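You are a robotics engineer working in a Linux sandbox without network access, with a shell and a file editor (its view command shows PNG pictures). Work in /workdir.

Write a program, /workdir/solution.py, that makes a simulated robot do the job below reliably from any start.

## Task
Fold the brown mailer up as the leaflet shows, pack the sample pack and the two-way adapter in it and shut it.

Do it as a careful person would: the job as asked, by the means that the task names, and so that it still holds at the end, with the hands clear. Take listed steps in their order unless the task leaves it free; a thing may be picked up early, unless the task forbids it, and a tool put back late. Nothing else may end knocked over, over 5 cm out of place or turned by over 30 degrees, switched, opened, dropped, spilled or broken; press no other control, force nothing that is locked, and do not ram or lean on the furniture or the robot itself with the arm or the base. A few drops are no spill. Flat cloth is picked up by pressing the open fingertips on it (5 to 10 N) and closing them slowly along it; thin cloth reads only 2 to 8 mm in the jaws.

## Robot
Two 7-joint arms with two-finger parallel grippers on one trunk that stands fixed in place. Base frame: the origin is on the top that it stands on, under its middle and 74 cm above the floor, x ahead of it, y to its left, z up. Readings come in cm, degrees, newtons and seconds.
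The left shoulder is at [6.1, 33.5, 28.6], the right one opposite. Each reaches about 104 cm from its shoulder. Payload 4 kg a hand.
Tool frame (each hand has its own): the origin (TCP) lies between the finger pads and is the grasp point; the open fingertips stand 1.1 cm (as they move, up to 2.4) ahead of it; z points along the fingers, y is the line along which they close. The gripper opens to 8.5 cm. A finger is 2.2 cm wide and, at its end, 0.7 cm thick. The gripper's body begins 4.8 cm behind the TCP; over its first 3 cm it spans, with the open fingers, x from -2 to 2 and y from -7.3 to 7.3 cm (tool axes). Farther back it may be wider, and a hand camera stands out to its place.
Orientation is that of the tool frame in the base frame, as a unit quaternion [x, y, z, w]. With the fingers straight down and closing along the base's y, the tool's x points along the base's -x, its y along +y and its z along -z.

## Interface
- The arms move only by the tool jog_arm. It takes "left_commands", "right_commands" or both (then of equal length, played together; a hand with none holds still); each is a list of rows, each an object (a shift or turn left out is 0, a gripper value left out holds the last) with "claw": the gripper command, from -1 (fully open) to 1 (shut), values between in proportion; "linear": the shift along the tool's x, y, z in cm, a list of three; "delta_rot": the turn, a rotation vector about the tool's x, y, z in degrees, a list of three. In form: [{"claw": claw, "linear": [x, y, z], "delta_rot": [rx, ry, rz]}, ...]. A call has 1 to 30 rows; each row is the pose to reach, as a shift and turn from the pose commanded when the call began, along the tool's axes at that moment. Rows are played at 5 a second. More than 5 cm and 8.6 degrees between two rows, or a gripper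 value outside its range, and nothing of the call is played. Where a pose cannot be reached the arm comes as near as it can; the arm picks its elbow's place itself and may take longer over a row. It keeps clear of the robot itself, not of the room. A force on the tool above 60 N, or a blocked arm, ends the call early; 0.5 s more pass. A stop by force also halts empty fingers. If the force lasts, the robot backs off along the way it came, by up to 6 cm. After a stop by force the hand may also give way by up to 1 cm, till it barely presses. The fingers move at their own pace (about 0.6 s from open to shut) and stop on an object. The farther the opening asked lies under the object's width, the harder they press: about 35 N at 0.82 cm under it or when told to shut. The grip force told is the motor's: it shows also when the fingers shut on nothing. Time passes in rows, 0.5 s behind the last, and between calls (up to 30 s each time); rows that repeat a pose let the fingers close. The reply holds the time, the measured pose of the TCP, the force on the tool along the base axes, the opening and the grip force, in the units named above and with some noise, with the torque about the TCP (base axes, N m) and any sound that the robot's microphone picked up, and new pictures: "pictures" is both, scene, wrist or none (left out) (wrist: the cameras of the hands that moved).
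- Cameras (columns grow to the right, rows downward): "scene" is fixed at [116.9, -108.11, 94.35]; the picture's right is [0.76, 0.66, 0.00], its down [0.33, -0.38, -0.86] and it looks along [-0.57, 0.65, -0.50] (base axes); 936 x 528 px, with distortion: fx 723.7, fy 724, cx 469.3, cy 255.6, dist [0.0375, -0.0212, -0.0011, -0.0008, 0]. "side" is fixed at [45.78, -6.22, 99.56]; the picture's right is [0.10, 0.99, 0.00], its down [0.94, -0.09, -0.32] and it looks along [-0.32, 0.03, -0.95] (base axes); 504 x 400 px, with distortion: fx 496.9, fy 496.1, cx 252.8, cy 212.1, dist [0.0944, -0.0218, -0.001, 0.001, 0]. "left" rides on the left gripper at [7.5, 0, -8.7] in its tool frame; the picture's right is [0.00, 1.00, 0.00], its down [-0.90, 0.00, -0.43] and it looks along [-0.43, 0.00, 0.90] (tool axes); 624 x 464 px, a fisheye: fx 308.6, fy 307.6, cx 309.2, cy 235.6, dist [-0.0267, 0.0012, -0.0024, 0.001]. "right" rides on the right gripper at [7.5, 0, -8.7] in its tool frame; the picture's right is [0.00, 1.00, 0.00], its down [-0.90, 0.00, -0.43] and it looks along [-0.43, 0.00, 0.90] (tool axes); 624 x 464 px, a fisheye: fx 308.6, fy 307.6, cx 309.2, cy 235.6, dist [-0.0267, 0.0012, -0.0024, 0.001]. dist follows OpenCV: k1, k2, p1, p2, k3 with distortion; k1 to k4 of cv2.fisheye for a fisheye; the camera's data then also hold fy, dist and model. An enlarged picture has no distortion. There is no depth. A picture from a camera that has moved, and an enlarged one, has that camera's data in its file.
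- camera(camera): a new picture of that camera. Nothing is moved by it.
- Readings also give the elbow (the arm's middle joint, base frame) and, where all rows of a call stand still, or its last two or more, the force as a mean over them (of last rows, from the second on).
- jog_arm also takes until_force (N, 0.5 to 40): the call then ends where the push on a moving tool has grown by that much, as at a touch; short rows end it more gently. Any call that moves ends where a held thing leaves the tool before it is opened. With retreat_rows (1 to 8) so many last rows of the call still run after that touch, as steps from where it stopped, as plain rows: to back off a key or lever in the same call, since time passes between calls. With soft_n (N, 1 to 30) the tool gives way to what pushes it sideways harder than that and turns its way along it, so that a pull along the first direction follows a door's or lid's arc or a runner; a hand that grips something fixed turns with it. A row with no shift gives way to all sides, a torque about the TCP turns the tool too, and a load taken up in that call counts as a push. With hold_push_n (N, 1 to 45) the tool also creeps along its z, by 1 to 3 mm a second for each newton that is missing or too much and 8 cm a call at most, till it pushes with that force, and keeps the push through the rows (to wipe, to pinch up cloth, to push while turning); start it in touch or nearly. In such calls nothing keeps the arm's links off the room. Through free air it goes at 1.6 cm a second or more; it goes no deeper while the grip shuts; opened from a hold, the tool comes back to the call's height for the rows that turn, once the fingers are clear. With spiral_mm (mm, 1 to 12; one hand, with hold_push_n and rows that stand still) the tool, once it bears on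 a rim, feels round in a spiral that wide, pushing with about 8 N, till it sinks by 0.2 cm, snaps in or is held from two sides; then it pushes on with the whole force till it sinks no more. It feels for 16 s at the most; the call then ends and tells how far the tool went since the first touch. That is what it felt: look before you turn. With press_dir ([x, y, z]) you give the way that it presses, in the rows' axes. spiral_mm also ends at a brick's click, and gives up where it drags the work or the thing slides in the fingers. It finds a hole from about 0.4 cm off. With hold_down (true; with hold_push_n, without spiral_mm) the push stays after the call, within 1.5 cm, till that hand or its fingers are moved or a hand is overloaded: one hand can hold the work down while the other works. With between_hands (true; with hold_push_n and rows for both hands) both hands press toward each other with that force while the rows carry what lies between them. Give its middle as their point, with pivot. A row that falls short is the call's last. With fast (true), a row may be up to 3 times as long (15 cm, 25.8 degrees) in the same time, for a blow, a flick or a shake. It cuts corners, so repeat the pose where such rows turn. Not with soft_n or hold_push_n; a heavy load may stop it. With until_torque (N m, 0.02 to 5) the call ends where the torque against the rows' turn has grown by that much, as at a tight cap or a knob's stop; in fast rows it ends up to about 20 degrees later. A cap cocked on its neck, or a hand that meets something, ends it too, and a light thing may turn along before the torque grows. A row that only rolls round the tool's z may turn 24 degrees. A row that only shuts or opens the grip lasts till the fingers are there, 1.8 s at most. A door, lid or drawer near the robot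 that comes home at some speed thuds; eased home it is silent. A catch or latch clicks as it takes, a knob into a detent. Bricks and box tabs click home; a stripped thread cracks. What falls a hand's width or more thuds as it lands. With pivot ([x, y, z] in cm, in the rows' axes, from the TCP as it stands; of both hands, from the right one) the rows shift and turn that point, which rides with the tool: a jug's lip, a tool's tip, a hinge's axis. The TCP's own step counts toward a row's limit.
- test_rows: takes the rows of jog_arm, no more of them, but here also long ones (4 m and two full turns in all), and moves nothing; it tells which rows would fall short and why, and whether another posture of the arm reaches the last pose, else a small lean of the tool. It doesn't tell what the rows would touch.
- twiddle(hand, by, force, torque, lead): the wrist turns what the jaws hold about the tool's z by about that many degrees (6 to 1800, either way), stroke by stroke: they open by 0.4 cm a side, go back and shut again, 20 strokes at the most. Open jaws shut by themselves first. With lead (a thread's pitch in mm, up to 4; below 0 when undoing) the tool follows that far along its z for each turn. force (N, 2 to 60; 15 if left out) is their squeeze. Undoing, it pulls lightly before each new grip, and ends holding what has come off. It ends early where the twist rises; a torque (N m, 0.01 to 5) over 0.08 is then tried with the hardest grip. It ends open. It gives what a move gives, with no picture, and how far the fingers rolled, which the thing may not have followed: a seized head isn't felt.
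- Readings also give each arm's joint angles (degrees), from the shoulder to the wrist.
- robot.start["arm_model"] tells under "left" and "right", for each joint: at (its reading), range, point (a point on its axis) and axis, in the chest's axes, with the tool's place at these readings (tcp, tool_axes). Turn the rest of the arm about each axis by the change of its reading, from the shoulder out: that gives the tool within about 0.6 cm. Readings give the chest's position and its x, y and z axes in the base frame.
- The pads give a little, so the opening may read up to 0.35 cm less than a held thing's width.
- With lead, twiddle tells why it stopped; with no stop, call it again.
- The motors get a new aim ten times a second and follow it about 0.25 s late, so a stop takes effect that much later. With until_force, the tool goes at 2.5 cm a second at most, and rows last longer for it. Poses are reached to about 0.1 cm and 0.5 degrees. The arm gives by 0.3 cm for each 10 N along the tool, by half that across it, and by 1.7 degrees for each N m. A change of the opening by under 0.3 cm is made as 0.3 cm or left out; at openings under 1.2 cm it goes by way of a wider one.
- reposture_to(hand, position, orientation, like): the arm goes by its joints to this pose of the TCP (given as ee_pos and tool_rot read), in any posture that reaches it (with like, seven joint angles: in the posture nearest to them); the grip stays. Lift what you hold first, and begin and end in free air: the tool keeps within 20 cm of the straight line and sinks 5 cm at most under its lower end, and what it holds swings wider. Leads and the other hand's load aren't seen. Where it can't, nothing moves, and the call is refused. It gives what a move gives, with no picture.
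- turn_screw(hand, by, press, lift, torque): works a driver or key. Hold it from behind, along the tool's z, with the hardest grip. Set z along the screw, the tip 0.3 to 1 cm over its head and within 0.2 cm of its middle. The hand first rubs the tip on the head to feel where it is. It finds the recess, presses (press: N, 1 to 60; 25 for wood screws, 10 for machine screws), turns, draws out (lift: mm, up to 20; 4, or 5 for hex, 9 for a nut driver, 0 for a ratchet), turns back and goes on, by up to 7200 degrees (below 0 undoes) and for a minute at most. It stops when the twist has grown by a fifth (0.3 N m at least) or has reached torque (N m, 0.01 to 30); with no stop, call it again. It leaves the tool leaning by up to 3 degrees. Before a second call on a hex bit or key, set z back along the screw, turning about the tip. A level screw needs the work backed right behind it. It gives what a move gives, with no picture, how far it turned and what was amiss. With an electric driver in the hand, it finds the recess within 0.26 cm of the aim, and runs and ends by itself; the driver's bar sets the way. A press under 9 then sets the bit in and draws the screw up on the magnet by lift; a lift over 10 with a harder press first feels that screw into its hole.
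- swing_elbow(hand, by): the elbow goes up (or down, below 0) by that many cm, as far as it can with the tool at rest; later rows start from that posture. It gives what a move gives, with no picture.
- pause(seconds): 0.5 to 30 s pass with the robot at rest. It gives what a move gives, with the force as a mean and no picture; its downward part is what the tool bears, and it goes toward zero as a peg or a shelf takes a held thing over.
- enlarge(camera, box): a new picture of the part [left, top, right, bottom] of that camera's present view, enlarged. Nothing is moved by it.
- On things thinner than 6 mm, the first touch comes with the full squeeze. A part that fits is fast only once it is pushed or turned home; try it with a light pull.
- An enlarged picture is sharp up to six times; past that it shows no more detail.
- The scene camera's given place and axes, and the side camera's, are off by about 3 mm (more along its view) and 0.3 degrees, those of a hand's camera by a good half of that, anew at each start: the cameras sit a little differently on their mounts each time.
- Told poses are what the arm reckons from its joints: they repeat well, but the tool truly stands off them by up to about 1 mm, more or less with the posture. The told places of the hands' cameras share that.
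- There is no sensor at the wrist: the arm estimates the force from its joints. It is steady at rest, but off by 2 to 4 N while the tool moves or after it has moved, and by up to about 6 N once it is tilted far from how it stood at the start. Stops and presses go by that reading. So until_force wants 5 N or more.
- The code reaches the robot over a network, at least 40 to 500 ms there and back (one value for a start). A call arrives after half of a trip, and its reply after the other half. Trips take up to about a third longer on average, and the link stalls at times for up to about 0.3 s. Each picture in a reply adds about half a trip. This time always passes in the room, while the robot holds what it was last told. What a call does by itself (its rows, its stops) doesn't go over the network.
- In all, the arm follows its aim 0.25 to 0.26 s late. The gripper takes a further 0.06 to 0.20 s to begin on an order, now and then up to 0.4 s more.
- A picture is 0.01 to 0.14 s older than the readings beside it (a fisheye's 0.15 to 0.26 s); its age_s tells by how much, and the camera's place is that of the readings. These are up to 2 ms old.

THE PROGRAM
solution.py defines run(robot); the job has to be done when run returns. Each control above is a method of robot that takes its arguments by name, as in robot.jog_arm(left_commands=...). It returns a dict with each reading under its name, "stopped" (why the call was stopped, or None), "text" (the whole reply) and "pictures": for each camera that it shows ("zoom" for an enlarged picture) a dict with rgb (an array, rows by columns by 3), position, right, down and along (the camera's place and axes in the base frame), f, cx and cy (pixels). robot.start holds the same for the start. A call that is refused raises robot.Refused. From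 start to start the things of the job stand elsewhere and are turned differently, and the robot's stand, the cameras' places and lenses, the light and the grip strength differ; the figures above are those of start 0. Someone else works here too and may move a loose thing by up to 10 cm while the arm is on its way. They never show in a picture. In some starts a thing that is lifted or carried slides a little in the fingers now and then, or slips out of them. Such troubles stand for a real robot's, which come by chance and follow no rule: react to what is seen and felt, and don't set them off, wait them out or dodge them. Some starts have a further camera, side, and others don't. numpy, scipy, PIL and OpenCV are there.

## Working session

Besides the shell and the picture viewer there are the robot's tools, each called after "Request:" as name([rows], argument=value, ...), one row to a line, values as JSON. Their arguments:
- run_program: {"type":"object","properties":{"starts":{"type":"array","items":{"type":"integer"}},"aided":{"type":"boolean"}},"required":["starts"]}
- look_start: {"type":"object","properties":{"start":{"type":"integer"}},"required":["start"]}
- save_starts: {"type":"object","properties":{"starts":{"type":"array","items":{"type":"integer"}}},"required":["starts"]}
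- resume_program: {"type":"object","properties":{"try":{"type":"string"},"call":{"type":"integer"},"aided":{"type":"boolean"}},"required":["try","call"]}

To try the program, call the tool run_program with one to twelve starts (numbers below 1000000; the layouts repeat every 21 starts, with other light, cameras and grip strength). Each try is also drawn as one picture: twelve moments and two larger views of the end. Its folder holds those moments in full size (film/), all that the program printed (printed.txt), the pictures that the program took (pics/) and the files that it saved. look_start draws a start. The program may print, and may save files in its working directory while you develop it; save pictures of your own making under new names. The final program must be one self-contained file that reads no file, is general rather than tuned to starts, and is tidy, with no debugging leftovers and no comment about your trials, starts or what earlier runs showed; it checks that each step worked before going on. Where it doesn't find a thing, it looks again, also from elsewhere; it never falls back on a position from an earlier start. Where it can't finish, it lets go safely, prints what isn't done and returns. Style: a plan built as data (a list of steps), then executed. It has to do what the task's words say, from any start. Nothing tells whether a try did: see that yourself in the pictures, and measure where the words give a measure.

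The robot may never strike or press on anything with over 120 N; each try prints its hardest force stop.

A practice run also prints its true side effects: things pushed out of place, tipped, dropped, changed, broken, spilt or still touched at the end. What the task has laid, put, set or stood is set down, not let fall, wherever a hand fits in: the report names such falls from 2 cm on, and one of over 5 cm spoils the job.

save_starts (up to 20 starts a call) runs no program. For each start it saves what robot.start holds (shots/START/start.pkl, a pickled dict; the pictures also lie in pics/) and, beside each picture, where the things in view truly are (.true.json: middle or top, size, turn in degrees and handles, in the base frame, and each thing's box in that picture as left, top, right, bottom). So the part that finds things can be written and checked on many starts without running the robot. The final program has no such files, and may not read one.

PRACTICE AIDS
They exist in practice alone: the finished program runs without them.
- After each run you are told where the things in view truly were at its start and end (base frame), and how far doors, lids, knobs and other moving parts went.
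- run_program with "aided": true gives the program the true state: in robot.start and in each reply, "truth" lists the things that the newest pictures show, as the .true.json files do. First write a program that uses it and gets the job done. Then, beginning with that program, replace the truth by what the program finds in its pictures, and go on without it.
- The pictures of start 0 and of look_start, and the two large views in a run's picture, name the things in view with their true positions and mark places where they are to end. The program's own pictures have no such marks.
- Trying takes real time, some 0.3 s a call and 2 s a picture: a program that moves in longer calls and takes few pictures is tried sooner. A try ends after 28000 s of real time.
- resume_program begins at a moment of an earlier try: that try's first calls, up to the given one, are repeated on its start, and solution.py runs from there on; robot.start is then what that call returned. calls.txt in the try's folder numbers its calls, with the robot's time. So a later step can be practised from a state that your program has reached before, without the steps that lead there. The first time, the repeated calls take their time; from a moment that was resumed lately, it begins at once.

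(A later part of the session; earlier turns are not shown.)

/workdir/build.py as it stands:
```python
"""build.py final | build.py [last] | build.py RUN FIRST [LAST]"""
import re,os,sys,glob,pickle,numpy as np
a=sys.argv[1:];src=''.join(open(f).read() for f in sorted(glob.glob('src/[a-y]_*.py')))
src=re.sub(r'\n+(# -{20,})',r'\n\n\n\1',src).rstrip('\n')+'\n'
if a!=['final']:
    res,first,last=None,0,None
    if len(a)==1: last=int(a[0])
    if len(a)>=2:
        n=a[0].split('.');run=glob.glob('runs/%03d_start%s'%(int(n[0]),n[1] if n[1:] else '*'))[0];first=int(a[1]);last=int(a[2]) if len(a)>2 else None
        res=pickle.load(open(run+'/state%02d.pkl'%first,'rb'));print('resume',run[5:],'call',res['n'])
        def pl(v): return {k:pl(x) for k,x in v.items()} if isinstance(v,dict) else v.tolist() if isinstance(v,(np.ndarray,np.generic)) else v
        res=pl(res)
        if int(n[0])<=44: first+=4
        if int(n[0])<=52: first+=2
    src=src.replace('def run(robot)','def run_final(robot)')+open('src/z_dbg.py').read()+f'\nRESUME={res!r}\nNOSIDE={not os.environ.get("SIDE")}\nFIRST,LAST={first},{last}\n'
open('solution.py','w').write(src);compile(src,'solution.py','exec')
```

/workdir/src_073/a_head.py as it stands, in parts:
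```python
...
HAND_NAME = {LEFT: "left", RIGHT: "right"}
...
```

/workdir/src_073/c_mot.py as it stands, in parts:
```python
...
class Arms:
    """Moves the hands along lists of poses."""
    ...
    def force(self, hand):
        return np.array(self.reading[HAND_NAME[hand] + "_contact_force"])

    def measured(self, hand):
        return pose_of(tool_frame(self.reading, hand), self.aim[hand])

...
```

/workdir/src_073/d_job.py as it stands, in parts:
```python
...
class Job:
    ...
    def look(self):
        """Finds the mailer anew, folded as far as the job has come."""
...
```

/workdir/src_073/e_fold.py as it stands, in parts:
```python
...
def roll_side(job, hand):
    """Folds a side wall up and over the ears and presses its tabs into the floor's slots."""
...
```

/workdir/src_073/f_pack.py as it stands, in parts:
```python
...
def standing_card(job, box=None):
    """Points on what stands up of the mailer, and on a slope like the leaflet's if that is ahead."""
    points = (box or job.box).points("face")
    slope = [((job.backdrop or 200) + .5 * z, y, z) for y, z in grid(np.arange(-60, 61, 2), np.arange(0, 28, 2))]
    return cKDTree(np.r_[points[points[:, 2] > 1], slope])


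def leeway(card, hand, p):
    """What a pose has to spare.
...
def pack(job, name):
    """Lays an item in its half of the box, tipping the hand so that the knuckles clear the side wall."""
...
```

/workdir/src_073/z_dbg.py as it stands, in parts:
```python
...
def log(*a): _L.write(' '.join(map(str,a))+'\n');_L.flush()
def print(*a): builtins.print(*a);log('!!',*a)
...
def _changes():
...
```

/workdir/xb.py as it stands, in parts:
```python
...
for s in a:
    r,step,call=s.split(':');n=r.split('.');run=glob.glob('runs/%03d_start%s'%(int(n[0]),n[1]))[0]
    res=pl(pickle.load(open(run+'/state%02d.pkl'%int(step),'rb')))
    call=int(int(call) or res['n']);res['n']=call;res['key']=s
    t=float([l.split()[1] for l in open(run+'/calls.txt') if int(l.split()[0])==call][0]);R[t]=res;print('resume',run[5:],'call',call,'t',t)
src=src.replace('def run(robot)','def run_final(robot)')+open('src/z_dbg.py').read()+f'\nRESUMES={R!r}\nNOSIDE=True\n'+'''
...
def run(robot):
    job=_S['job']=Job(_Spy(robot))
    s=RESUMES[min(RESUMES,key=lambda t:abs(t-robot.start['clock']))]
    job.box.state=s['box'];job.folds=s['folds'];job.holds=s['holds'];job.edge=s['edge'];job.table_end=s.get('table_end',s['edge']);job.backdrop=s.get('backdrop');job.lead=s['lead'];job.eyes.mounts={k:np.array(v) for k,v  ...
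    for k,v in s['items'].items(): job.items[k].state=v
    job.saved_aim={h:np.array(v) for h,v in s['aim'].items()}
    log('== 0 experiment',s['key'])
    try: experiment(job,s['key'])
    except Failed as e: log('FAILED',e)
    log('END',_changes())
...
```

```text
truly, at the start (base frame, cm): brown mailer middle [15.5, 6.4, 0.2], turned 88.0 degrees; sample pack middle [1.1, -20.9, 1.0], turned -21.0 degrees; brown mailer inside top [15.1, 6.4, 0.3], turned 88.0 degrees; two-way adapter middle [22.2, 32.4, 1.0], turned -163.0 degrees; brown mailer front wall middle [24.5, 6.0, 0.2], turned to 0.0 degrees (shut 90.0, open 0.0); brown mailer left front ear middle [23.9, -5.6, 0.2], turned to -0.0 degrees (shut 90.0, open 0.0); brown mailer right front ear middle [24.8, 17.6, 0.2], turned to -0.0 degrees (shut 90.0, open 0.0); brown mailer left outer wall middle [15.0, -6.1, 0.2], turned to -0.0 degrees (shut 90.0, open 0.0); brown mailer left wall top middle [14.8, -9.6, 0.2], turned to 0.0 degrees (shut 90.0, open 0.0); brown mailer right outer wall middle [16.0, 18.8, 0.2], turned to -0.0 degrees (shut 90.0, open 0.0); brown mailer left inner wall middle [14.7, -13.0, 0.2], turned to 0.0 degrees (shut 90.0, open 0.0); brown mailer right wall top middle [16.1, 22.3, 0.2], turned to 0.0 degrees (shut 90.0, open 0.0); brown mailer right inner wall middle [16.2, 25.8, 0.2], turned to 0.0 degrees (shut 90.0, open 0.0); brown mailer back wall middle [6.4, 6.7, 0.2], turned to -0.0 degrees (shut 90.0, open 0.0); brown mailer left back ear middle [6.1, -4.9, 0.2], turned to 0.0 degrees (shut 90.0, open 0.0); brown mailer right back ear middle [7.0, 18.3, 0.2], turned to 0.0 degrees (shut 90.0, open 0.0)
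truly, at the end (base frame, cm): brown mailer middle [29.5, -0.7, 0.2], turned 84.0 degrees; sample pack middle [21.1, -31.9, 1.0], turned -180.0 degrees; brown mailer inside top [29.1, -0.6, 0.3], turned 84.0 degrees; two-way adapter middle [22.2, 32.4, 1.0], turned -163.0 degrees; brown mailer right lid wing middle [24.6, 10.5, 12.3], turned to 0.0 degrees (shut 90.0, open 0.0); brown mailer left lid wing middle [22.3, -10.4, 12.3], turned to 0.1 degrees (shut 90.0, open 0.0); brown mailer left wall top middle [28.5, -9.6, 6.4], turned to 93.8 degrees (shut 90.0, open 0.0); brown mailer left front ear middle [31.8, -10.0, 3.2], turned to 89.5 degrees (shut 90.0, open 0.0); brown mailer left outer wall middle [28.4, -9.9, 3.3], turned to 89.6 degrees (shut 90.0, open 0.0); brown mailer right back ear middle [27.2, 9.0, 3.2], turned to 83.4 degrees (shut 90.0, open 0.0); brown mailer left inner wall middle [28.5, -9.2, 3.3], turned to 85.5 degrees (shut 90.0, open 0.0); brown mailer right front ear middle [33.9, 8.1, 3.2], turned to 84.7 degrees (shut 90.0, open 0.0); brown mailer right inner wall middle [31.7, 18.6, 0.3], turned to -0.0 degrees (shut 90.0, open 0.0); brown mailer right wall top middle [31.3, 15.2, 0.2], turned to 0.0 degrees (shut 90.0, open 0.0); brown mailer left back ear middle [25.2, -9.2, 3.2], turned to 89.5 degrees (shut 90.0, open 0.0); brown mailer right outer wall middle [30.9, 11.8, 0.2], turned to 0.6 degrees (shut 90.0, open 0.0)
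truly, parts that move: brown mailer front wall turns from 90 (shut) to 0 (open) degrees: 0 at the start, 0 to 153.5 on the way, 88.4 at the end; brown mailer left front ear turns from 90 (shut) to 0 (open) degrees: -0 at the start, -53.4 to 146.3 on the way, 89.5 at the end; brown mailer right front ear turns from 90 (shut) to 0 (open) degrees: -0 at the start, -53.4 to 148.7 on the way, 84.7 at the end; brown mailer left outer wall turns from 90 (shut) to 0 (open) degrees: -0 at the start, -0 to 90.5 on the way, 89.6 at the end; brown mailer left wall top turns from 90 (shut) to 0 (open) degrees: 0 at the start, 0 to 98.1 on the way, 93.8 at the end; brown mailer right outer wall turns from 90 (shut) to 0 (open) degrees: -0 at the start, -0 to 6.2 on the way, 0.6 at the end; brown mailer left inner wall turns from 90 (shut) to 0 (open) degrees: 0 at the start, 0 to 99.6 on the way, 85.5 at the end; brown mailer right wall top turns from 90 (shut) to 0 (open) degrees: 0 at the start, 0 to 0 on the way, 0 at the end
Trouble with 'roll the first side wall in': the tabs are not in their slots.
Trouble with 'roll the first side wall in': the tabs are not in their slots.
Trouble with 'roll the first side wall in': the tabs are not in their slots.
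Trouble with 'roll the first side wall in': the tabs are not in their slots.
Not done: roll the first side wall in; change hands; roll the second side wall in; set the box back from the table's edge; pack the sample pack; pack the adapter; fold the lid's wings in; crease the tuck flap; shut the lid.
```

```bash
cd /workdir && ls runs/073_start3009 | head; ls runs/073_start3009/pics | wc -l; sed -n 325,345p runs/073_start3009/calls.txt | cut -c1-250; grep -n -i "click" runs/073_start3009/calls.txt runs/073_start3001/calls.txt | head; python3 build.py
```

```text
calls.txt
film
film.png
pics
printed.txt
solution.py
416
325 469.4 s jog_arm
326 471.0 s jog_arm
327 472.2 s jog_arm
328 473.4 s jog_arm
329 474.6 s jog_arm
330 475.8 s jog_arm
331 477.4 s jog_arm
332 479.4 s jog_arm
333 480.7 s jog_arm
334 482.6 s jog_arm
335 484.0 s jog_arm
336 486.2 s jog_arm
337 487.2 s jog_arm
338 490.4 s jog_arm
339 490.6 s camera
340 491.1 s camera
341 491.5 s camera
342 492.0 s camera
343 492.4 s camera
344 492.9 s camera
345 494.8 s jog_arm
```

```bash
cd /workdir && cat >> src/z_dbg.py <<'E'
_pr0=Arms.press
def _press(a,hand,force,*k,**kw):
    z=a.aim[hand][2];_pr0(a,hand,force,*k,**kw)
    if sys._getframe(1).f_code.co_name=='seat_tabs': log('P press from %.2f to %.2f'%(z,a.aim[hand][2]),a.force(hand).round(0),'clicks',a.clicks,'lean',a.aim[hand][4:6].round(0))
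Arms.press=_press
E
python3 build.py
```

```text
(no output)
```

Request:
run_program(starts=[3009,3001,3005,3004,3014], aided=true)

```text
start 3009: the program ran to its end; ended at 761 s after 519 calls; force stops 0; side effects: none; picture: runs/074_start3009/film.png
truly, at the start (base frame, cm): brown mailer middle [15.5, 6.4, 0.2], turned 88.0 degrees; sample pack middle [1.1, -20.9, 1.0], turned -21.0 degrees; brown mailer inside top [15.1, 6.4, 0.3], turned 88.0 degrees; two-way adapter middle [22.2, 32.4, 1.0], turned -163.0 degrees; brown mailer front wall middle [24.5, 6.0, 0.2], turned to 0.0 degrees (shut 90.0, open 0.0); brown mailer left front ear middle [23.9, -5.6, 0.2], turned to -0.0 degrees (shut 90.0, open 0.0); brown mailer right front ear middle [24.8, 17.6, 0.2], turned to -0.0 degrees (shut 90.0, open 0.0); brown mailer left outer wall middle [15.0, -6.1, 0.2], turned to -0.0 degrees (shut 90.0, open 0.0); brown mailer left wall top middle [14.8, -9.6, 0.2], turned to 0.0 degrees (shut 90.0, open 0.0); brown mailer right outer wall middle [16.0, 18.8, 0.2], turned to -0.0 degrees (shut 90.0, open 0.0); brown mailer left inner wall middle [14.7, -13.0, 0.2], turned to 0.0 degrees (shut 90.0, open 0.0); brown mailer right wall top middle [16.1, 22.3, 0.2], turned to 0.0 degrees (shut 90.0, open 0.0); brown mailer right inner wall middle [16.2, 25.8, 0.2], turned to 0.0 degrees (shut 90.0, open 0.0); brown mailer back wall middle [6.4, 6.7, 0.2], turned to -0.0 degrees (shut 90.0, open 0.0); brown mailer left back ear middle [6.1, -4.9, 0.2], turned to 0.0 degrees (shut 90.0, open 0.0); brown mailer right back ear middle [7.0, 18.3, 0.2], turned to 0.0 degrees (shut 90.0, open 0.0)
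truly, at the end (base frame, cm): brown mailer middle [25.4, -0.2, 0.2], turned 91.0 degrees; sample pack middle [25.5, -3.3, 1.3], turned -178.0 degrees; brown mailer inside top [25.0, -0.2, 0.3], turned 91.0 degrees; two-way adapter middle [24.7, 3.4, 1.3], turned 180.0 degrees; brown mailer right wall top middle [25.3, 8.8, 6.4], turned to 93.0 degrees (shut 90.0, open 0.0); brown mailer left wall top middle [25.5, -9.2, 6.4], turned to 93.8 degrees (shut 90.0, open 0.0); brown mailer right front ear middle [28.6, 8.8, 3.2], turned to 89.5 degrees (shut 90.0, open 0.0); brown mailer left front ear middle [28.7, -9.2, 3.2], turned to 89.5 degrees (shut 90.0, open 0.0); brown mailer right outer wall middle [25.3, 9.1, 3.3], turned to 89.6 degrees (shut 90.0, open 0.0); brown mailer left outer wall middle [25.5, -9.6, 3.3], turned to 89.6 degrees (shut 90.0, open 0.0); brown mailer left lid wing middle [25.3, -8.5, 4.1], turned to 87.9 degrees (shut 90.0, open 0.0); brown mailer right lid wing middle [25.1, 8.0, 4.0], turned to 89.0 degrees (shut 90.0, open 0.0); brown mailer left inner wall middle [25.5, -8.9, 3.3], turned to 86.6 degrees (shut 90.0, open 0.0); brown mailer right inner wall middle [25.3, 8.4, 3.3], turned to 86.4 degrees (shut 90.0, open 0.0); brown mailer left back ear middle [22.2, -9.2, 3.2], turned to 89.5 degrees (shut 90.0, open 0.0); brown mailer right back ear middle [22.0, 8.8, 3.2], turned to 89.5 degrees (shut 90.0, open 0.0)
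truly, parts that move: brown mailer front wall turns from 90 (shut) to 0 (open) degrees: 0 at the start, 0 to 154.7 on the way, 89.9 at the end; brown mailer left front ear turns from 90 (shut) to 0 (open) degrees: -0 at the start, -57.2 to 152.8 on the way, 89.5 at the end; brown mailer right front ear turns from 90 (shut) to 0 (open) degrees: -0 at the start, -57.2 to 152.5 on the way, 89.5 at the end; brown mailer left outer wall turns from 90 (shut) to 0 (open) degrees: -0 at the start, -0 to 90.4 on the way, 89.6 at the end; brown mailer left wall top turns from 90 (shut) to 0 (open) degrees: 0 at the start, 0 to 98.2 on the way, 93.8 at the end; brown mailer right outer wall turns from 90 (shut) to 0 (open) degrees: -0 at the start, -0 to 90.4 on the way, 89.6 at the end; brown mailer left inner wall turns from 90 (shut) to 0 (open) degrees: 0 at the start, 0 to 112 on the way, 86.6 at the end; brown mailer right wall top turns from 90 (shut) to 0 (open) degrees: 0 at the start, 0 to 98.4 on the way, 93 at the end

start 3001: the program ran to its end; ended at 823 s after 515 calls; force stops 0; side effects: none; picture: runs/074_start3001/film.png
truly, at the start (base frame, cm): brown mailer middle [21.0, 13.6, 0.2], turned 124.0 degrees; sample pack middle [21.2, -22.7, 1.0], turned -155.0 degrees; brown mailer inside top [20.7, 13.3, 0.3], turned 124.0 degrees; two-way adapter middle [31.3, 32.3, 1.0], turned 101.0 degrees; brown mailer left front ear middle [34.9, 8.9, 0.2], turned to -0.0 degrees (shut 90.0, open 0.0); brown mailer left inner wall middle [31.8, -2.6, 0.2], turned to 0.0 degrees (shut 90.0, open 0.0); brown mailer left wall top middle [29.9, 0.3, 0.2], turned to 0.0 degrees (shut 90.0, open 0.0); brown mailer left outer wall middle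 [28.0, 3.2, 0.2], turned to -0.0 degrees (shut 90.0, open 0.0); brown mailer left back ear middle [20.1, -1.0, 0.2], turned to 0.0 degrees (shut 90.0, open 0.0); brown mailer front wall middle [28.5, 18.6, 0.2], turned to 0.0 degrees (shut 90.0, open 0.0); brown mailer back wall middle [13.5, 8.5, 0.2], turned to -0.0 degrees (shut 90.0, open 0.0); brown mailer right front ear middle [22.0, 28.2, 0.2], turned to -0.0 degrees (shut 90.0, open 0.0); brown mailer left lid wing middle [11.9, -5.2, 0.2], turned to 0.0 degrees (shut 90.0, open 0.0); brown mailer lid middle [6.1, 3.6, 0.2], turned to -0.0 degrees (shut 90.0, open 0.0); brown mailer right outer wall middle [14.1, 24.0, 0.2], turned to -0.0 degrees (shut 90.0, open 0.0)
truly, at the end (base frame, cm): brown mailer middle [28.9, -0.2, 0.2], turned 90.0 degrees; sample pack middle [29.4, -3.3, 1.3], turned -179.0 degrees; two-way adapter middle [28.7, 3.5, 1.3], turned 179.0 degrees; brown mailer right wall top middle [28.8, 8.9, 6.4], turned to 92.6 degrees (shut 90.0, open 0.0); brown mailer left wall top middle [28.9, -9.2, 6.4], turned to 93.8 degrees (shut 90.0, open 0.0); brown mailer left lid wing middle [28.8, -8.4, 4.1], turned to 88.0 degrees (shut 90.0, open 0.0); brown mailer right lid wing middle [28.7, 8.1, 4.1], turned to 89.0 degrees (shut 90.0, open 0.0); brown mailer right outer wall middle [28.8, 9.2, 3.3], turned to 89.6 degrees (shut 90.0, open 0.0); brown mailer left outer wall middle [28.9, -9.5, 3.3], turned to 89.6 degrees (shut 90.0, open 0.0); brown mailer right front ear middle [32.1, 8.9, 3.2], turned to 89.5 degrees (shut 90.0, open 0.0); brown mailer left front ear middle [32.2, -9.1, 3.2], turned to 89.5 degrees (shut 90.0, open 0.0); brown mailer left inner wall middle [28.9, -8.8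, 3.3], turned to 86.5 degrees (shut 90.0, open 0.0); brown mailer right inner wall middle [28.8, 8.5, 3.3], turned to 86.8 degrees (shut 90.0, open 0.0); brown mailer left back ear middle [25.7, -9.2, 3.2], turned to 89.5 degrees (shut 90.0, open 0.0); brown mailer right back ear middle [25.5, 8.8, 3.2], turned to 89.5 degrees (shut 90.0, open 0.0); brown mailer lid middle [28.7, -0.2, 6.4], turned to 90.5 degrees (shut 90.0, open 0.0)
truly, parts that move: brown mailer left front ear turns from 90 (shut) to 0 (open) degrees: -0 at the start, -37.9 to 152.3 on the way, 89.5 at the end; brown mailer left inner wall turns from 90 (shut) to 0 (open) degrees: 0 at the start, 0 to 112.6 on the way, 86.5 at the end; brown mailer left wall top turns from 90 (shut) to 0 (open) degrees: 0 at the start, 0 to 98.2 on the way, 93.8 at the end; brown mailer left outer wall turns from 90 (shut) to 0 (open) degrees: -0 at the start, -0 to 90.5 on the way, 89.6 at the end; brown mailer left back ear turns from 90 (shut) to 0 (open) degrees: 0 at the start, 0 to 146.8 on the way, 89.5 at the end; brown mailer front wall turns from 90 (shut) to 0 (open) degrees: 0 at the start, 0 to 149.4 on the way, 89.7 at the end; brown mailer back wall turns from 90 (shut) to 0 (open) degrees: -0 at the start, -0 to 91.3 on the way, 89.7 at the end; brown mailer right front ear turns from 90 (shut) to 0 (open) degrees: -0 at the start, -37.9 to 151.7 on the way, 89.5 at the end

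start 3005: the program ran to its end; ended at 561 s after 479 calls; force stops 0; side effects: none; picture: runs/074_start3005/film.png
truly, at the start (base frame, cm): brown mailer middle [24.1, 10.7, 0.2], turned 93.0 degrees; sample pack middle [25.6, -25.3, 1.0], turned 106.0 degrees; brown mailer inside top [23.7, 10.6, 0.3], turned 93.0 degrees; two-way adapter middle [27.2, 41.7, 1.0], turned 15.0 degrees; brown mailer left front ear middle [33.7, -0.4, 0.2], turned to -0.0 degrees (shut 90.0, open 0.0); brown mailer left outer wall middle [24.9, -1.8, 0.2], turned to -0.0 degrees (shut 90.0, open 0.0); brown mailer front wall middle [33.1, 11.2, 0.2], turned to 0.0 degrees (shut 90.0, open 0.0); brown mailer left wall top middle [25.1, -5.3, 0.2], turned to 0.0 degrees (shut 90.0, open 0.0); brown mailer left inner wall middle [25.3, -8.7, 0.2], turned to 0.0 degrees (shut 90.0, open 0.0); brown mailer left back ear middle [15.9, -1.5, 0.2], turned to 0.0 degrees (shut 90.0, open 0.0); brown mailer right front ear middle [32.3, 22.8, 0.2], turned to -0.0 degrees (shut 90.0, open 0.0); brown mailer back wall middle [15.1, 10.1, 0.2], turned to -0.0 degrees (shut 90.0, open 0.0); brown mailer right outer wall middle [23.4, 23.1, 0.2], turned to -0.0 degrees (shut 90.0, open 0.0); brown mailer right inner wall middle [22.9, 30.0, 0.2], turned to 0.0 degrees (shut 90.0, open 0.0); brown mailer right wall top middle [23.2, 26.6, 0.2], turned to 0.0 degrees (shut 90.0, open 0.0); brown mailer left lid wing middle [6.8, -0.9, 0.2], turned to 0.0 degrees (shut 90.0, open 0.0)
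truly, at the end (base frame, cm): brown mailer middle [28.8, -0.3, 0.2], turned 91.0 degrees; sample pack middle [29.2, -3.5, 1.3], turned -176.0 degrees; two-way adapter middle [30.1, 3.5, 1.3], turned 0.0 degrees; brown mailer left wall top middle [29.0, -9.3, 6.4], turned to 93.8 degrees (shut 90.0, open 0.0); brown mailer right wall top middle [28.7, 8.7, 6.4], turned to 93.5 degrees (shut 90.0, open 0.0); brown mailer left lid wing middle [28.8, -8.6, 4.0], turned to 88.2 degrees (shut 90.0, open 0.0); brown mailer left outer wall middle [29.0, -9.6, 3.3], turned to 89.6 degrees (shut 90.0, open 0.0); brown mailer right outer wall middle [28.7, 9.1, 3.3], turned to 89.6 degrees (shut 90.0, open 0.0); brown mailer right lid wing middle [28.5, 7.9, 4.0], turned to 89.0 degrees (shut 90.0, open 0.0); brown mailer right front ear middle [32.0, 8.8, 3.2], turned to 89.5 degrees (shut 90.0, open 0.0); brown mailer left front ear middle [32.3, -9.2, 3.2], turned to 89.5 degrees (shut 90.0, open 0.0); brown mailer left inner wall middle [29.0, -9.0, 3.3], turned to 86.2 degrees (shut 90.0, open 0.0); brown mailer right inner wall middle [28.7, 8.3, 3.3], turned to 85.8 degrees (shut 90.0, open 0.0); brown mailer left back ear middle [25.7, -9.4, 3.2], turned to 89.5 degrees (shut 90.0, open 0.0); brown mailer right back ear middle [25.4, 8.7, 3.2], turned to 89.5 degrees (shut 90.0, open 0.0); brown mailer lid middle [28.6, -0.3, 6.4], turned to 91.1 degrees (shut 90.0, open 0.0)
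truly, parts that move: brown mailer left front ear turns from 90 (shut) to 0 (open) degrees: -0 at the start, -55.8 to 152.7 on the way, 89.5 at the end; brown mailer left outer wall turns from 90 (shut) to 0 (open) degrees: -0 at the start, -0 to 90.4 on the way, 89.6 at the end; brown mailer front wall turns from 90 (shut) to 0 (open) degrees: 0 at the start, 0 to 154.3 on the way, 89.3 at the end; brown mailer left wall top turns from 90 (shut) to 0 (open) degrees: 0 at the start, 0 to 98.5 on the way, 93.8 at the end; brown mailer left inner wall turns from 90 (shut) to 0 (open) degrees: 0 at the start, 0 to 108.6 on the way, 86.2 at the end; brown mailer left back ear turns from 90 (shut) to 0 (open) degrees: 0 at the start, 0 to 146 on the way, 89.5 at the end; brown mailer right front ear turns from 90 (shut) to 0 (open) degrees: -0 at the start, -55.8 to 151.4 on the way, 89.5 at the end; brown mailer back wall turns from 90 (shut) to 0 (open) degrees: -0 at the start, -0 to 91.3 on the way, 89.6 at the end

start 3004: the program ran to its end; ended at 599 s after 507 calls; force stops 0; side effects: none; picture: runs/074_start3004/film.png
truly, at the start (base frame, cm): brown mailer middle [23.4, 5.0, 0.2], turned 103.0 degrees; sample pack middle [2.5, -20.2, 1.0], turned -86.0 degrees; brown mailer inside top [23.0, 4.9, 0.3], turned 103.0 degrees; two-way adapter middle [16.7, 35.3, 1.0], turned 62.0 degrees; brown mailer left front ear middle [34.8, -4.3, 0.2], turned to -0.0 degrees (shut 90.0, open 0.0); brown mailer front wall middle [32.2, 7.0, 0.2], turned to 0.0 degrees (shut 90.0, open 0.0); brown mailer left wall top middle [27.1, -10.6, 0.2], turned to 0.0 degrees (shut 90.0, open 0.0); brown mailer left outer wall middle [26.3, -7.2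, 0.2], turned to -0.0 degrees (shut 90.0, open 0.0); brown mailer left inner wall middle [27.9, -13.9, 0.2], turned to 0.0 degrees (shut 90.0, open 0.0); brown mailer left back ear middle [17.4, -8.4, 0.2], turned to 0.0 degrees (shut 90.0, open 0.0); brown mailer right front ear middle [29.4, 18.3, 0.2], turned to -0.0 degrees (shut 90.0, open 0.0); brown mailer back wall middle [14.6, 2.9, 0.2], turned to -0.0 degrees (shut 90.0, open 0.0); brown mailer right outer wall middle [20.6, 17.1, 0.2], turned to -0.0 degrees (shut 90.0, open 0.0); brown mailer right inner wall middle [19.0, 23.9, 0.2], turned to 0.0 degrees (shut 90.0, open 0.0); brown mailer right wall top middle [19.8, 20.5, 0.2], turned to 0.0 degrees (shut 90.0, open 0.0); brown mailer left lid wing middle [8.3, -9.4, 0.2], turned to 0.0 degrees (shut 90.0, open 0.0)
truly, at the end (base frame, cm): brown mailer middle [28.8, -0.2, 0.2], turned 90.0 degrees; sample pack middle [29.0, -3.2, 1.3], turned 1.0 degrees; brown mailer inside top [28.4, -0.2, 0.3], turned 90.0 degrees; two-way adapter middle [30.0, 3.4, 1.3], turned -3.0 degrees; brown mailer right wall top middle [28.9, 8.8, 6.4], turned to 93.0 degrees (shut 90.0, open 0.0); brown mailer left wall top middle [28.8, -9.2, 6.4], turned to 93.7 degrees (shut 90.0, open 0.0); brown mailer right lid wing middle [28.7, 8.1, 4.1], turned to 89.0 degrees (shut 90.0, open 0.0); brown mailer right outer wall middle [28.9, 9.2, 3.3], turned to 89.6 degrees (shut 90.0, open 0.0); brown mailer left lid wing middle [28.6, -8.5, 4.1], turned to 87.9 degrees (shut 90.0, open 0.0); brown mailer left outer wall middle [28.8, -9.5, 3.3], turned to 89.6 degrees (shut 90.0, open 0.0); brown mailer right front ear middle [32.2, 8.8, 3.2], turned to 89.5 degrees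 (shut 90.0, open 0.0); brown mailer left front ear middle [32.1, -9.2, 3.2], turned to 89.5 degrees (shut 90.0, open 0.0); brown mailer right inner wall middle [28.9, 8.5, 3.3], turned to 86.4 degrees (shut 90.0, open 0.0); brown mailer left inner wall middle [28.8, -8.9, 3.3], turned to 86.6 degrees (shut 90.0, open 0.0); brown mailer right back ear middle [25.6, 8.9, 3.2], turned to 89.5 degrees (shut 90.0, open 0.0); brown mailer left back ear middle [25.5, -9.2, 3.2], turned to 89.5 degrees (shut 90.0, open 0.0)
truly, parts that move: brown mailer left front ear turns from 90 (shut) to 0 (open) degrees: -0 at the start, -59.3 to 146.8 on the way, 89.5 at the end; brown mailer front wall turns from 90 (shut) to 0 (open) degrees: 0 at the start, 0 to 155.3 on the way, 89.9 at the end; brown mailer left wall top turns from 90 (shut) to 0 (open) degrees: 0 at the start, 0 to 98.2 on the way, 93.7 at the end; brown mailer left outer wall turns from 90 (shut) to 0 (open) degrees: -0 at the start, -0 to 90.4 on the way, 89.6 at the end; brown mailer left inner wall turns from 90 (shut) to 0 (open) degrees: 0 at the start, 0 to 112.8 on the way, 86.6 at the end; brown mailer left back ear turns from 90 (shut) to 0 (open) degrees: 0 at the start, 0 to 145.5 on the way, 89.5 at the end; brown mailer right front ear turns from 90 (shut) to 0 (open) degrees: -0 at the start, -59.3 to 149 on the way, 89.5 at the end; brown mailer back wall turns from 90 (shut) to 0 (open) degrees: -0 at the start, -0.6 to 91.2 on the way, 89.5 at the end

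start 3014: the program ran to its end; ended at 608 s after 506 calls; force stops 0; side effects: none; picture: runs/074_start3014/film.png
truly, at the start (base frame, cm): brown mailer middle [19.4, 7.9, 0.2], turned 85.0 degrees; sample pack middle [19.5, -40.5, 1.0], turned 122.0 degrees; brown mailer inside top [19.0, 7.9, 0.3], turned 85.0 degrees; two-way adapter middle [22.9, 39.0, 1.0], turned 111.0 degrees; brown mailer left front ear middle [27.3, -4.4, 0.2], turned to -0.0 degrees (shut 90.0, open 0.0); brown mailer front wall middle [28.4, 7.1, 0.2], turned to 0.0 degrees (shut 90.0, open 0.0); brown mailer left outer wall middle [18.3, -4.6, 0.2], turned to -0.0 degrees (shut 90.0, open 0.0); brown mailer right front ear middle [29.2, 18.7, 0.2], turned to -0.0 degrees (shut 90.0, open 0.0); brown mailer left wall top middle [18.0, -8.0, 0.2], turned to 0.0 degrees (shut 90.0, open 0.0); brown mailer left inner wall middle [17.7, -11.4, 0.2], turned to 0.0 degrees (shut 90.0, open 0.0); brown mailer right inner wall middle [21.0, 27.2, 0.2], turned to 0.0 degrees (shut 90.0, open 0.0); brown mailer right wall top middle [20.7, 23.8, 0.2], turned to 0.0 degrees (shut 90.0, open 0.0); brown mailer right outer wall middle [20.4, 20.4, 0.2], turned to -0.0 degrees (shut 90.0, open 0.0); brown mailer left back ear middle [9.5, -2.9, 0.2], turned to 0.0 degrees (shut 90.0, open 0.0)
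truly, at the end (base frame, cm): brown mailer middle [29.0, -0.2, 0.2], turned 90.0 degrees; sample pack middle [29.3, -3.3, 1.3], turned -178.0 degrees; brown mailer inside top [28.6, -0.2, 0.3], turned 90.0 degrees; two-way adapter middle [28.8, 3.5, 1.3], turned 178.0 degrees; brown mailer right wall top middle [29.0, 8.8, 6.4], turned to 93.1 degrees (shut 90.0, open 0.0); brown mailer left wall top middle [29.1, -9.2, 6.4], turned to 93.8 degrees (shut 90.0, open 0.0); brown mailer left lid wing middle [29.0, -8.5, 4.1], turned to 88.0 degrees (shut 90.0, open 0.0); brown mailer right lid wing middle [28.9, 8.1, 4.1], turned to 89.0 degrees (shut 90.0, open 0.0); brown mailer right outer wall middle [29.0, 9.2, 3.3], turned to 89.6 degrees (shut 90.0, open 0.0); brown mailer left outer wall middle [29.1, -9.5, 3.3], turned to 89.6 degrees (shut 90.0, open 0.0); brown mailer right front ear middle [32.3, 8.9, 3.2], turned to 89.5 degrees (shut 90.0, open 0.0); brown mailer left front ear middle [32.4, -9.2, 3.2], turned to 89.5 degrees (shut 90.0, open 0.0); brown mailer right inner wall middle [29.0, 8.5, 3.3], turned to 86.2 degrees (shut 90.0, open 0.0); brown mailer left inner wall middle [29.1, -8.9, 3.3], turned to 86.5 degrees (shut 90.0, open 0.0); brown mailer left back ear middle [25.8, -9.2, 3.2], turned to 89.5 degrees (shut 90.0, open 0.0); brown mailer right back ear middle [25.7, 8.8, 3.2], turned to 89.5 degrees (shut 90.0, open 0.0)
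truly, parts that move: brown mailer left front ear turns from 90 (shut) to 0 (open) degrees: -0 at the start, -55.1 to 147.8 on the way, 89.5 at the end; brown mailer front wall turns from 90 (shut) to 0 (open) degrees: 0 at the start, 0 to 154.1 on the way, 89.7 at the end; brown mailer left outer wall turns from 90 (shut) to 0 (open) degrees: -0 at the start, -0 to 90.4 on the way, 89.6 at the end; brown mailer right front ear turns from 90 (shut) to 0 (open) degrees: -0 at the start, -55.1 to 150.1 on the way, 89.5 at the end; brown mailer left wall top turns from 90 (shut) to 0 (open) degrees: 0 at the start, 0 to 98.4 on the way, 93.8 at the end; brown mailer left inner wall turns from 90 (shut) to 0 (open) degrees: 0 at the start, 0 to 110.5 on the way, 86.5 at the end; brown mailer right inner wall turns from 90 (shut) to 0 (open) degrees: 0 at the start, 0 to 110.8 on the way, 86.2 at the end; brown mailer right wall top turns from 90 (shut) to 0 (open) degrees: 0 at the start, 0 to 98.2 on the way, 93.1 at the end
Trouble with 'pack the adapter': the adapter has moved.
```

```bash
cd /workdir && grep -H "^P press\|click" runs/074_*/log.txt | cut -c1-190; python3 sm.py 074 | cut -c1-260
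```

```text
runs/074_start3001/log.txt:. #289 t467 seat_tabs<roll_side RF(-2,-2,28)w1.0 TR=81 IR=99 heard: click, click
runs/074_start3001/log.txt:P press from 7.23 to 6.06 [-4.  2. 25.] clicks 2 lean [11. -0.]
runs/074_start3001/log.txt:. #349 t563 seat_tabs<roll_side LF(-6,7,53)w1.0 TL=81 IL=100 heard: click, click
runs/074_start3001/log.txt:P press from 7.23 to 6.07 [-2. -2. 25.] clicks 4 lean [12.  0.]
runs/074_start3004/log.txt:. #285 t334 seat_tabs<roll_side RF(-3,-1,35)w1.0 TR=82 IR=98 heard: click, click
runs/074_start3004/log.txt:P press from 7.23 to 6.08 [-2.  6. 20.] clicks 2 lean [11.  0.]
runs/074_start3004/log.txt:. #340 t402 seat_tabs<roll_side LF(-4,5,37)w1.0 TL=80 IL=100 heard: click, click
runs/074_start3004/log.txt:P press from 7.23 to 6.08 [-4. -3. 24.] clicks 4 lean [11.  0.]
runs/074_start3005/log.txt:. #261 t304 seat_tabs<roll_side RF(-3,-1,21)w0.9 TR=81 IR=99 heard: click, click
runs/074_start3005/log.txt:P press from 7.23 to 6.13 [-4.  2. 26.] clicks 2 lean [11. -0.]
runs/074_start3005/log.txt:. #314 t370 seat_tabs<roll_side LF(0,2,19)w0.9 TL=82 IL=99 heard: click, click
runs/074_start3005/log.txt:P press from 7.23 to 6.07 [-2. -2. 26.] clicks 4 lean [11.  1.]
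runs/074_start3009/log.txt:. #299 t441 seat_tabs<roll_side RF(-6,-2,45)w1.0 TR=81 IR=100 heard: click, click
runs/074_start3009/log.txt:P press from 7.23 to 6.09 [-0.  5. 16.] clicks 2 lean [11. -0.]
runs/074_start3009/log.txt:. #352 t521 seat_tabs<roll_side LF(-2,3,25)w1.0 TL=81 IL=100 heard: click, click
runs/074_start3009/log.txt:P press from 7.23 to 6.04 [-3. -3. 26.] clicks 4 lean [12. -0.]
runs/074_start3014/log.txt:. #265 t323 seat_tabs<roll_side RF(-5,-1,35)w1.0 TR=81 IR=100 heard: click, click
runs/074_start3014/log.txt:P press from 7.23 to 6.05 [-6.  3. 26.] clicks 2 lean [12.  0.]
runs/074_start3014/log.txt:. #320 t392 seat_tabs<roll_side LF(-3,1,35)w1.0 TL=81 IL=99 heard: click, click
runs/074_start3014/log.txt:P press from 7.23 to 6.03 [-2. -4. 24.] clicks 4 lean [12.  1.]
074_start3001 worst err (0.14, '40') min support (0.83, '18')
  E42.6 lost:sample9 lost:sample10 fw87 feL86 beL86 feR86 beR86 fw81 fw87 bw0 bw52 bw52 bw88 feR86 !! ! feL86 !! ! lid0 lid0 lid1 lid63 lid48 tk63 lid90 tk90
  [24] DONE t821
074_start3004 worst err (0.15, '28') min support (0.74, '13')
  E37.8 fw90 feL86 beL87(84.3) feR86 beR86 fw81 fw88 bw1 bw50 bw50 bw87 bw89 feR86 !! ! feL86 !! ! lid-1 lid-1 lid-1 lid64 lid49 tk61 lid90 tk90
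  [24] DONE t598
074_start3005 worst err (0.19, '48') min support (0.74, '20')
  E42.6 fw89 feL86 beL84 feR86 beR85 fw82 fw89 bw0 bw50 bw52 bw52 bw84 bw88 feR86 !! ! feL86 !! ! lid-0 lid1 lid1 lid64 lid49 tk61 lid90 tk90
  [24] DONE t560
074_start3009 worst err (0.17, '9') min support (0.84, '13')
  E33.0 fw89 feL86(88.5) beL86 feR86(88.7) beR87(83.9) fw83 fw88 bw-0 bw52 bw51 bw87 feR86(88.6) !! ! feL86 !! ! lid1 lid0 lid0 lid65 lid51 tk60 lid90 tk90
  [24] DONE t759
074_start3014 worst err (0.19, '48') min support (0.72, '26')
  lost:sample1 E37.6 lost:sample5 fw88 feL87 beL88 feR85 beR86(83.8) fw80 fw89 bw1 bw50 bw50 bw86 bw88 feR86 !! ! feL86 !! ! lid-1 lid-1 lid-1 lid-1 lid63 lid49 tk61 lid90 tk90
  [21] !! Trouble with 'pack the adapter': the adapter has moved.
  [24] DONE t608
```

```bash
cd /workdir && grep -h "click" runs/06[3-9]_*/log.txt | awk '{print $4}' | sort | uniq -c; awk '{printf "%s:%s:%s ", $1,$2,substr($4,1,3)}' runs/073_start3009/calls.txt | cut -c4200-6000
```

```text
     38 seat_tabs<roll_side
g 314:458.7:cam 315:459.2:cam 316:459.6:cam 317:460.1:cam 318:460.6:cam 319:461.0:cam 320:461.5:cam 321:462.0:cam 322:462.4:cam 323:465.9:jog 324:467.1:jog 325:469.4:jog 326:471.0:jog 327:472.2:jog 328:473.4:jog 329:474.6:jog 330:475.8:jog 331:477.4:jog 332:479.4:jog 333:480.7:jog 334:482.6:jog 335:484.0:jog 336:486.2:jog 337:487.2:jog 338:490.4:jog 339:490.6:cam 340:491.1:cam 341:491.5:cam 342:492.0:cam 343:492.4:cam 344:492.9:cam 345:494.8:jog 346:495.1:cam 347:495.6:cam 348:496.0:cam 349:496.5:cam 350:496.9:cam 351:497.4:cam 352:497.9:cam 353:498.3:cam 354:498.8:cam 355:502.2:jog 356:503.4:jog 357:505.6:jog 358:507.2:jog 359:508.4:jog 360:509.6:jog 361:510.8:jog 362:512.0:jog 363:513.5:jog 364:515.6:jog 365:517.0:jog 366:518.8:jog 367:520.2:jog 368:522.4:jog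 369:523.4:jog 370:526.6:jog 371:526.9:cam 372:527.3:cam 373:527.8:cam 374:528.2:cam 375:528.7:cam 376:529.1:cam 377:531.0:jog 378:531.3:cam 379:531.8:cam 380:532.2:cam 381:532.7:cam 382:533.1:cam 383:533.6:cam 384:534.1:cam 385:534.5:cam 386:535.0:cam 387:538.5:jog 388:539.6:jog 389:541.8:jog 390:543.4:jog 391:544.6:jog 392:545.8:jog 393:547.0:jog 394:548.1:jog 395:549.7:jog 396:551.7:jog 397:553.1:jog 398:555.0:jog 399:556.4:jog 400:558.6:jog 401:559.6:jog 402:562.8:jog 403:563.0:cam 404:563.5:cam 405:563.9:cam 406:564.4:cam 407:564.9:cam 408:565.3:cam 409:567.2:jog 410:569.0:jog 411:570.3:jog 412:574.1:jog 413:575.5:jog 
```

```bash
cd /workdir && cat > cl.py <<'E'
import sys
L=[l.split() for l in open('runs/%s/calls.txt'%sys.argv[1])][int(sys.argv[2])-1:int(sys.argv[3]) if sys.argv[3:] else None]
out=[];last=None
for w in L:
    k=w[3][:3]
    if k!=last: out.append(f' {w[0]}@{float(w[1]):.0f}:')
    out.append(k[0]);last=k
print(''.join(out))
E
python3 cl.py 073_start3005 330; python3 cl.py 074_start3005 330 440; grep "^== 2[0-2]" runs/074_start3005/log.txt; ls runs/073_start3005/pics | tail -5; cat runs/073_start3005/printed.txt | tail -3
```

```text
 330@382:cc 332@384:j 333@384:ccc 336@386:jjjj 340@392:ccccccccc 349@395:tt 351@398:j 352@398:cc 354@399:j 355@399:cc 357@402:jjjj 361@410:cccccc 367@412:jjjjjjj 374@422:c 375@425:jj 377@426:cccccc 383@428:tt 385@431:j 386@431:cc 388@432:j 389@433:cc 391@435:jjj 394@439:cccccc 400@441:tt 402@444:j 403@445:cc 405@446:j 406@446:cc 408@449:jjjjjjjjj 417@460:cccccc 423@462:tt 425@465:j 426@465:cc 428@467:j 429@467:cc 431@469:jjjjjjjjj 440@483:cccccc 446@485:tt 448@488:j 449@488:cc 451@490:j 452@490:cc 454@493:jjj 457@497:cccccc 463@499:tt 465@503:j 466@503:cc 468@504:j 469@504:cc 471@507:jjj 474@511:cccccc 480@513:tt 482@517:j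 483@517:cc 485@518:j 486@518:cc 488@521:jjjjj
 330@384:ccc 333@386:jjjj 337@392:ccccccccc 346@394:tt 348@396:j 349@396:cc 351@398:j 352@398:cc 354@401:jjjj 358@409:cccccc 364@412:jjjjjjj 371@422:c 372@425:jj 374@426:cccccc 380@428:tt 382@431:j 383@431:cc 385@433:j 386@433:cc 388@436:jjjj 392@442:cccccc 398@444:jjjjjjj 405@456:c 406@459:jj 408@460:ccc 411@462:ss 413@465:jjjjjjjjj 422@486:ccc 425@488:jjjjjjj 432@503:cccccc 438@507:jj 440@508:c
== 20 pack the sample pack [[32, 9, 3], [45, 9, 18]] #339 t392
== 21 pack the adapter [[32, 9, 2], [42, 9, 15]] #373 t426
== 22 fold the lid's wings in [[16, 10, -15], [43, 9, 15]] #407 t460
506_scene.png
508_left.json
508_left.png
509_scene.json
509_scene.png
Trouble with 'pack the adapter': a finger has landed on the adapter.
Trouble with 'pack the adapter': a finger has landed on the adapter.
Not done: pack the adapter; fold the lid's wings in; crease the tuck flap; shut the lid.
```

View /workdir/runs/073_start3005/film.png

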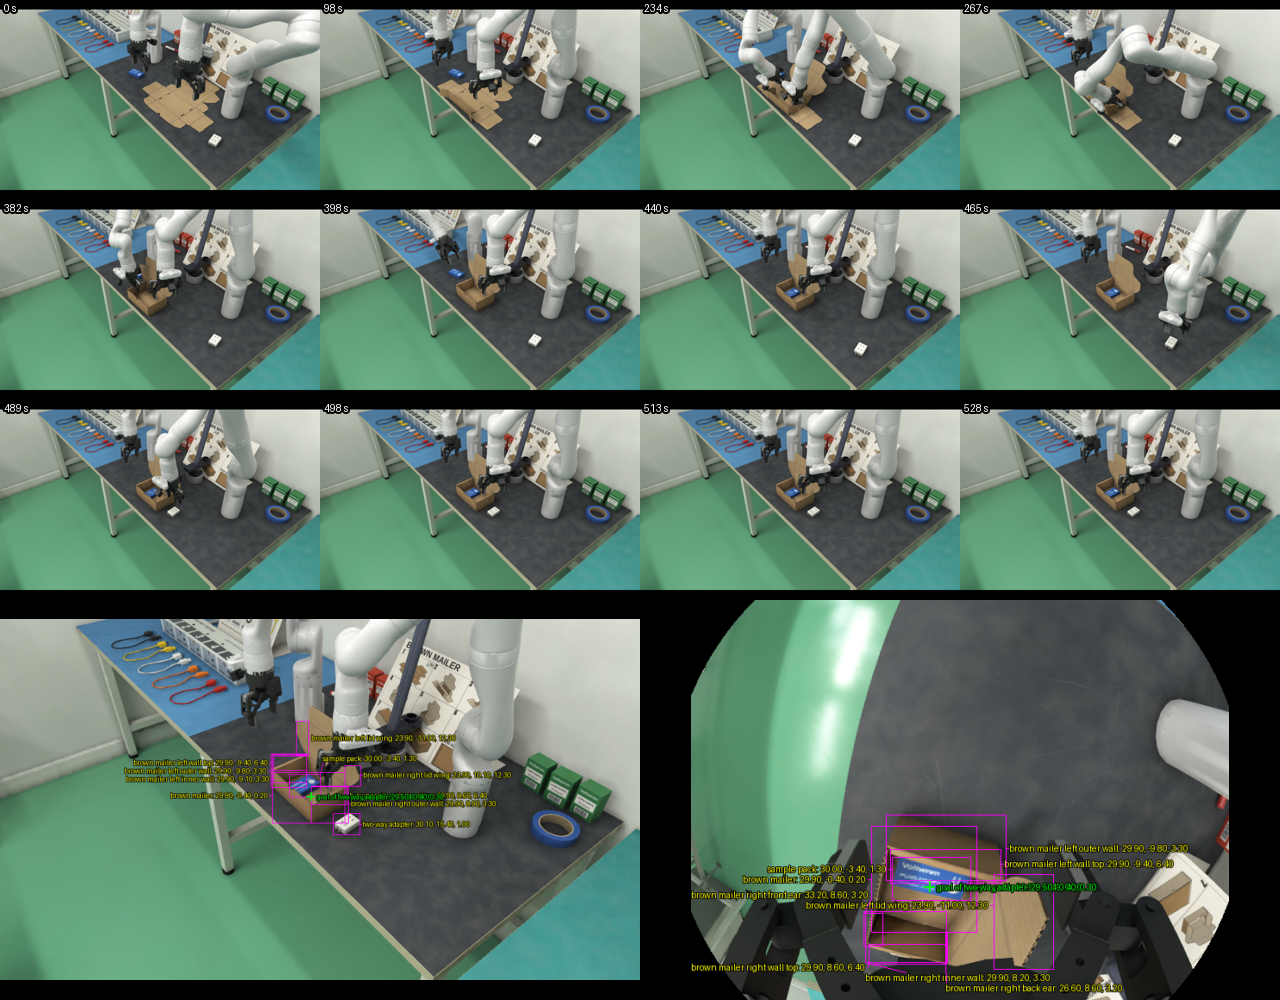

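```bash
cd /workdir && python3 - <<'E'
s=open('xb.py').read()
s=s.replace("r,step,call=s.split(':');n=r.split('.')","r,step,call=s.split(':')[:3];n=r.split('.')")
s=s.replace("    t=float([l.split()[1] for l in open(run+'/calls.txt')","    if s.count(':')>2: run=glob.glob('runs/%03d_start%s'%(int(s.split(':')[3]),n[1]))[0]\n    t=float([l.split()[1] for l in open(run+'/calls.txt')")
s=s.replace("job.saved_aim=","job.eyes.gains.update({k:np.array(v) for k,v in s.get('gains',{}).items()});job.saved_aim=")
open('xb.py','w').write(s)
E
cat > x8.py <<'E'
def experiment(job,key):
    step=int(key.split(':')[1]);arms=job.arms
    if step==21:
        mv=Arms.move
        def move(a,paths,*k,**kw):
            r=mv(a,paths,*k,**kw)
            if kw.get('until_force'): log('M',r,{h:np.round(p,1).tolist() for h,p in paths.items()},{h:(a.measured(h).round(1).tolist(),a.force(h).round(0).tolist(),a.reading[HAND_NAME[h]+'_wrist_torque']) for h in paths},leeway(standing_card(job),list(paths)[0],list(paths.values())[0]).round(1))
            return r
        Arms.move=move
        pack(job,'adapter')
    elif step==16:
        job.holds={job.lead:None,-job.lead:'back ear'};job.folds.update({('outer',job.lead):90,('ridge',job.lead):90,('inner',job.lead):90})
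        job.look();log(_changes());roll_side(job,job.lead)
E
python3 xb.py x8.py 074.3005:21:439:073
```

```text
resume 073_start3005 call 439 t 482.6
```

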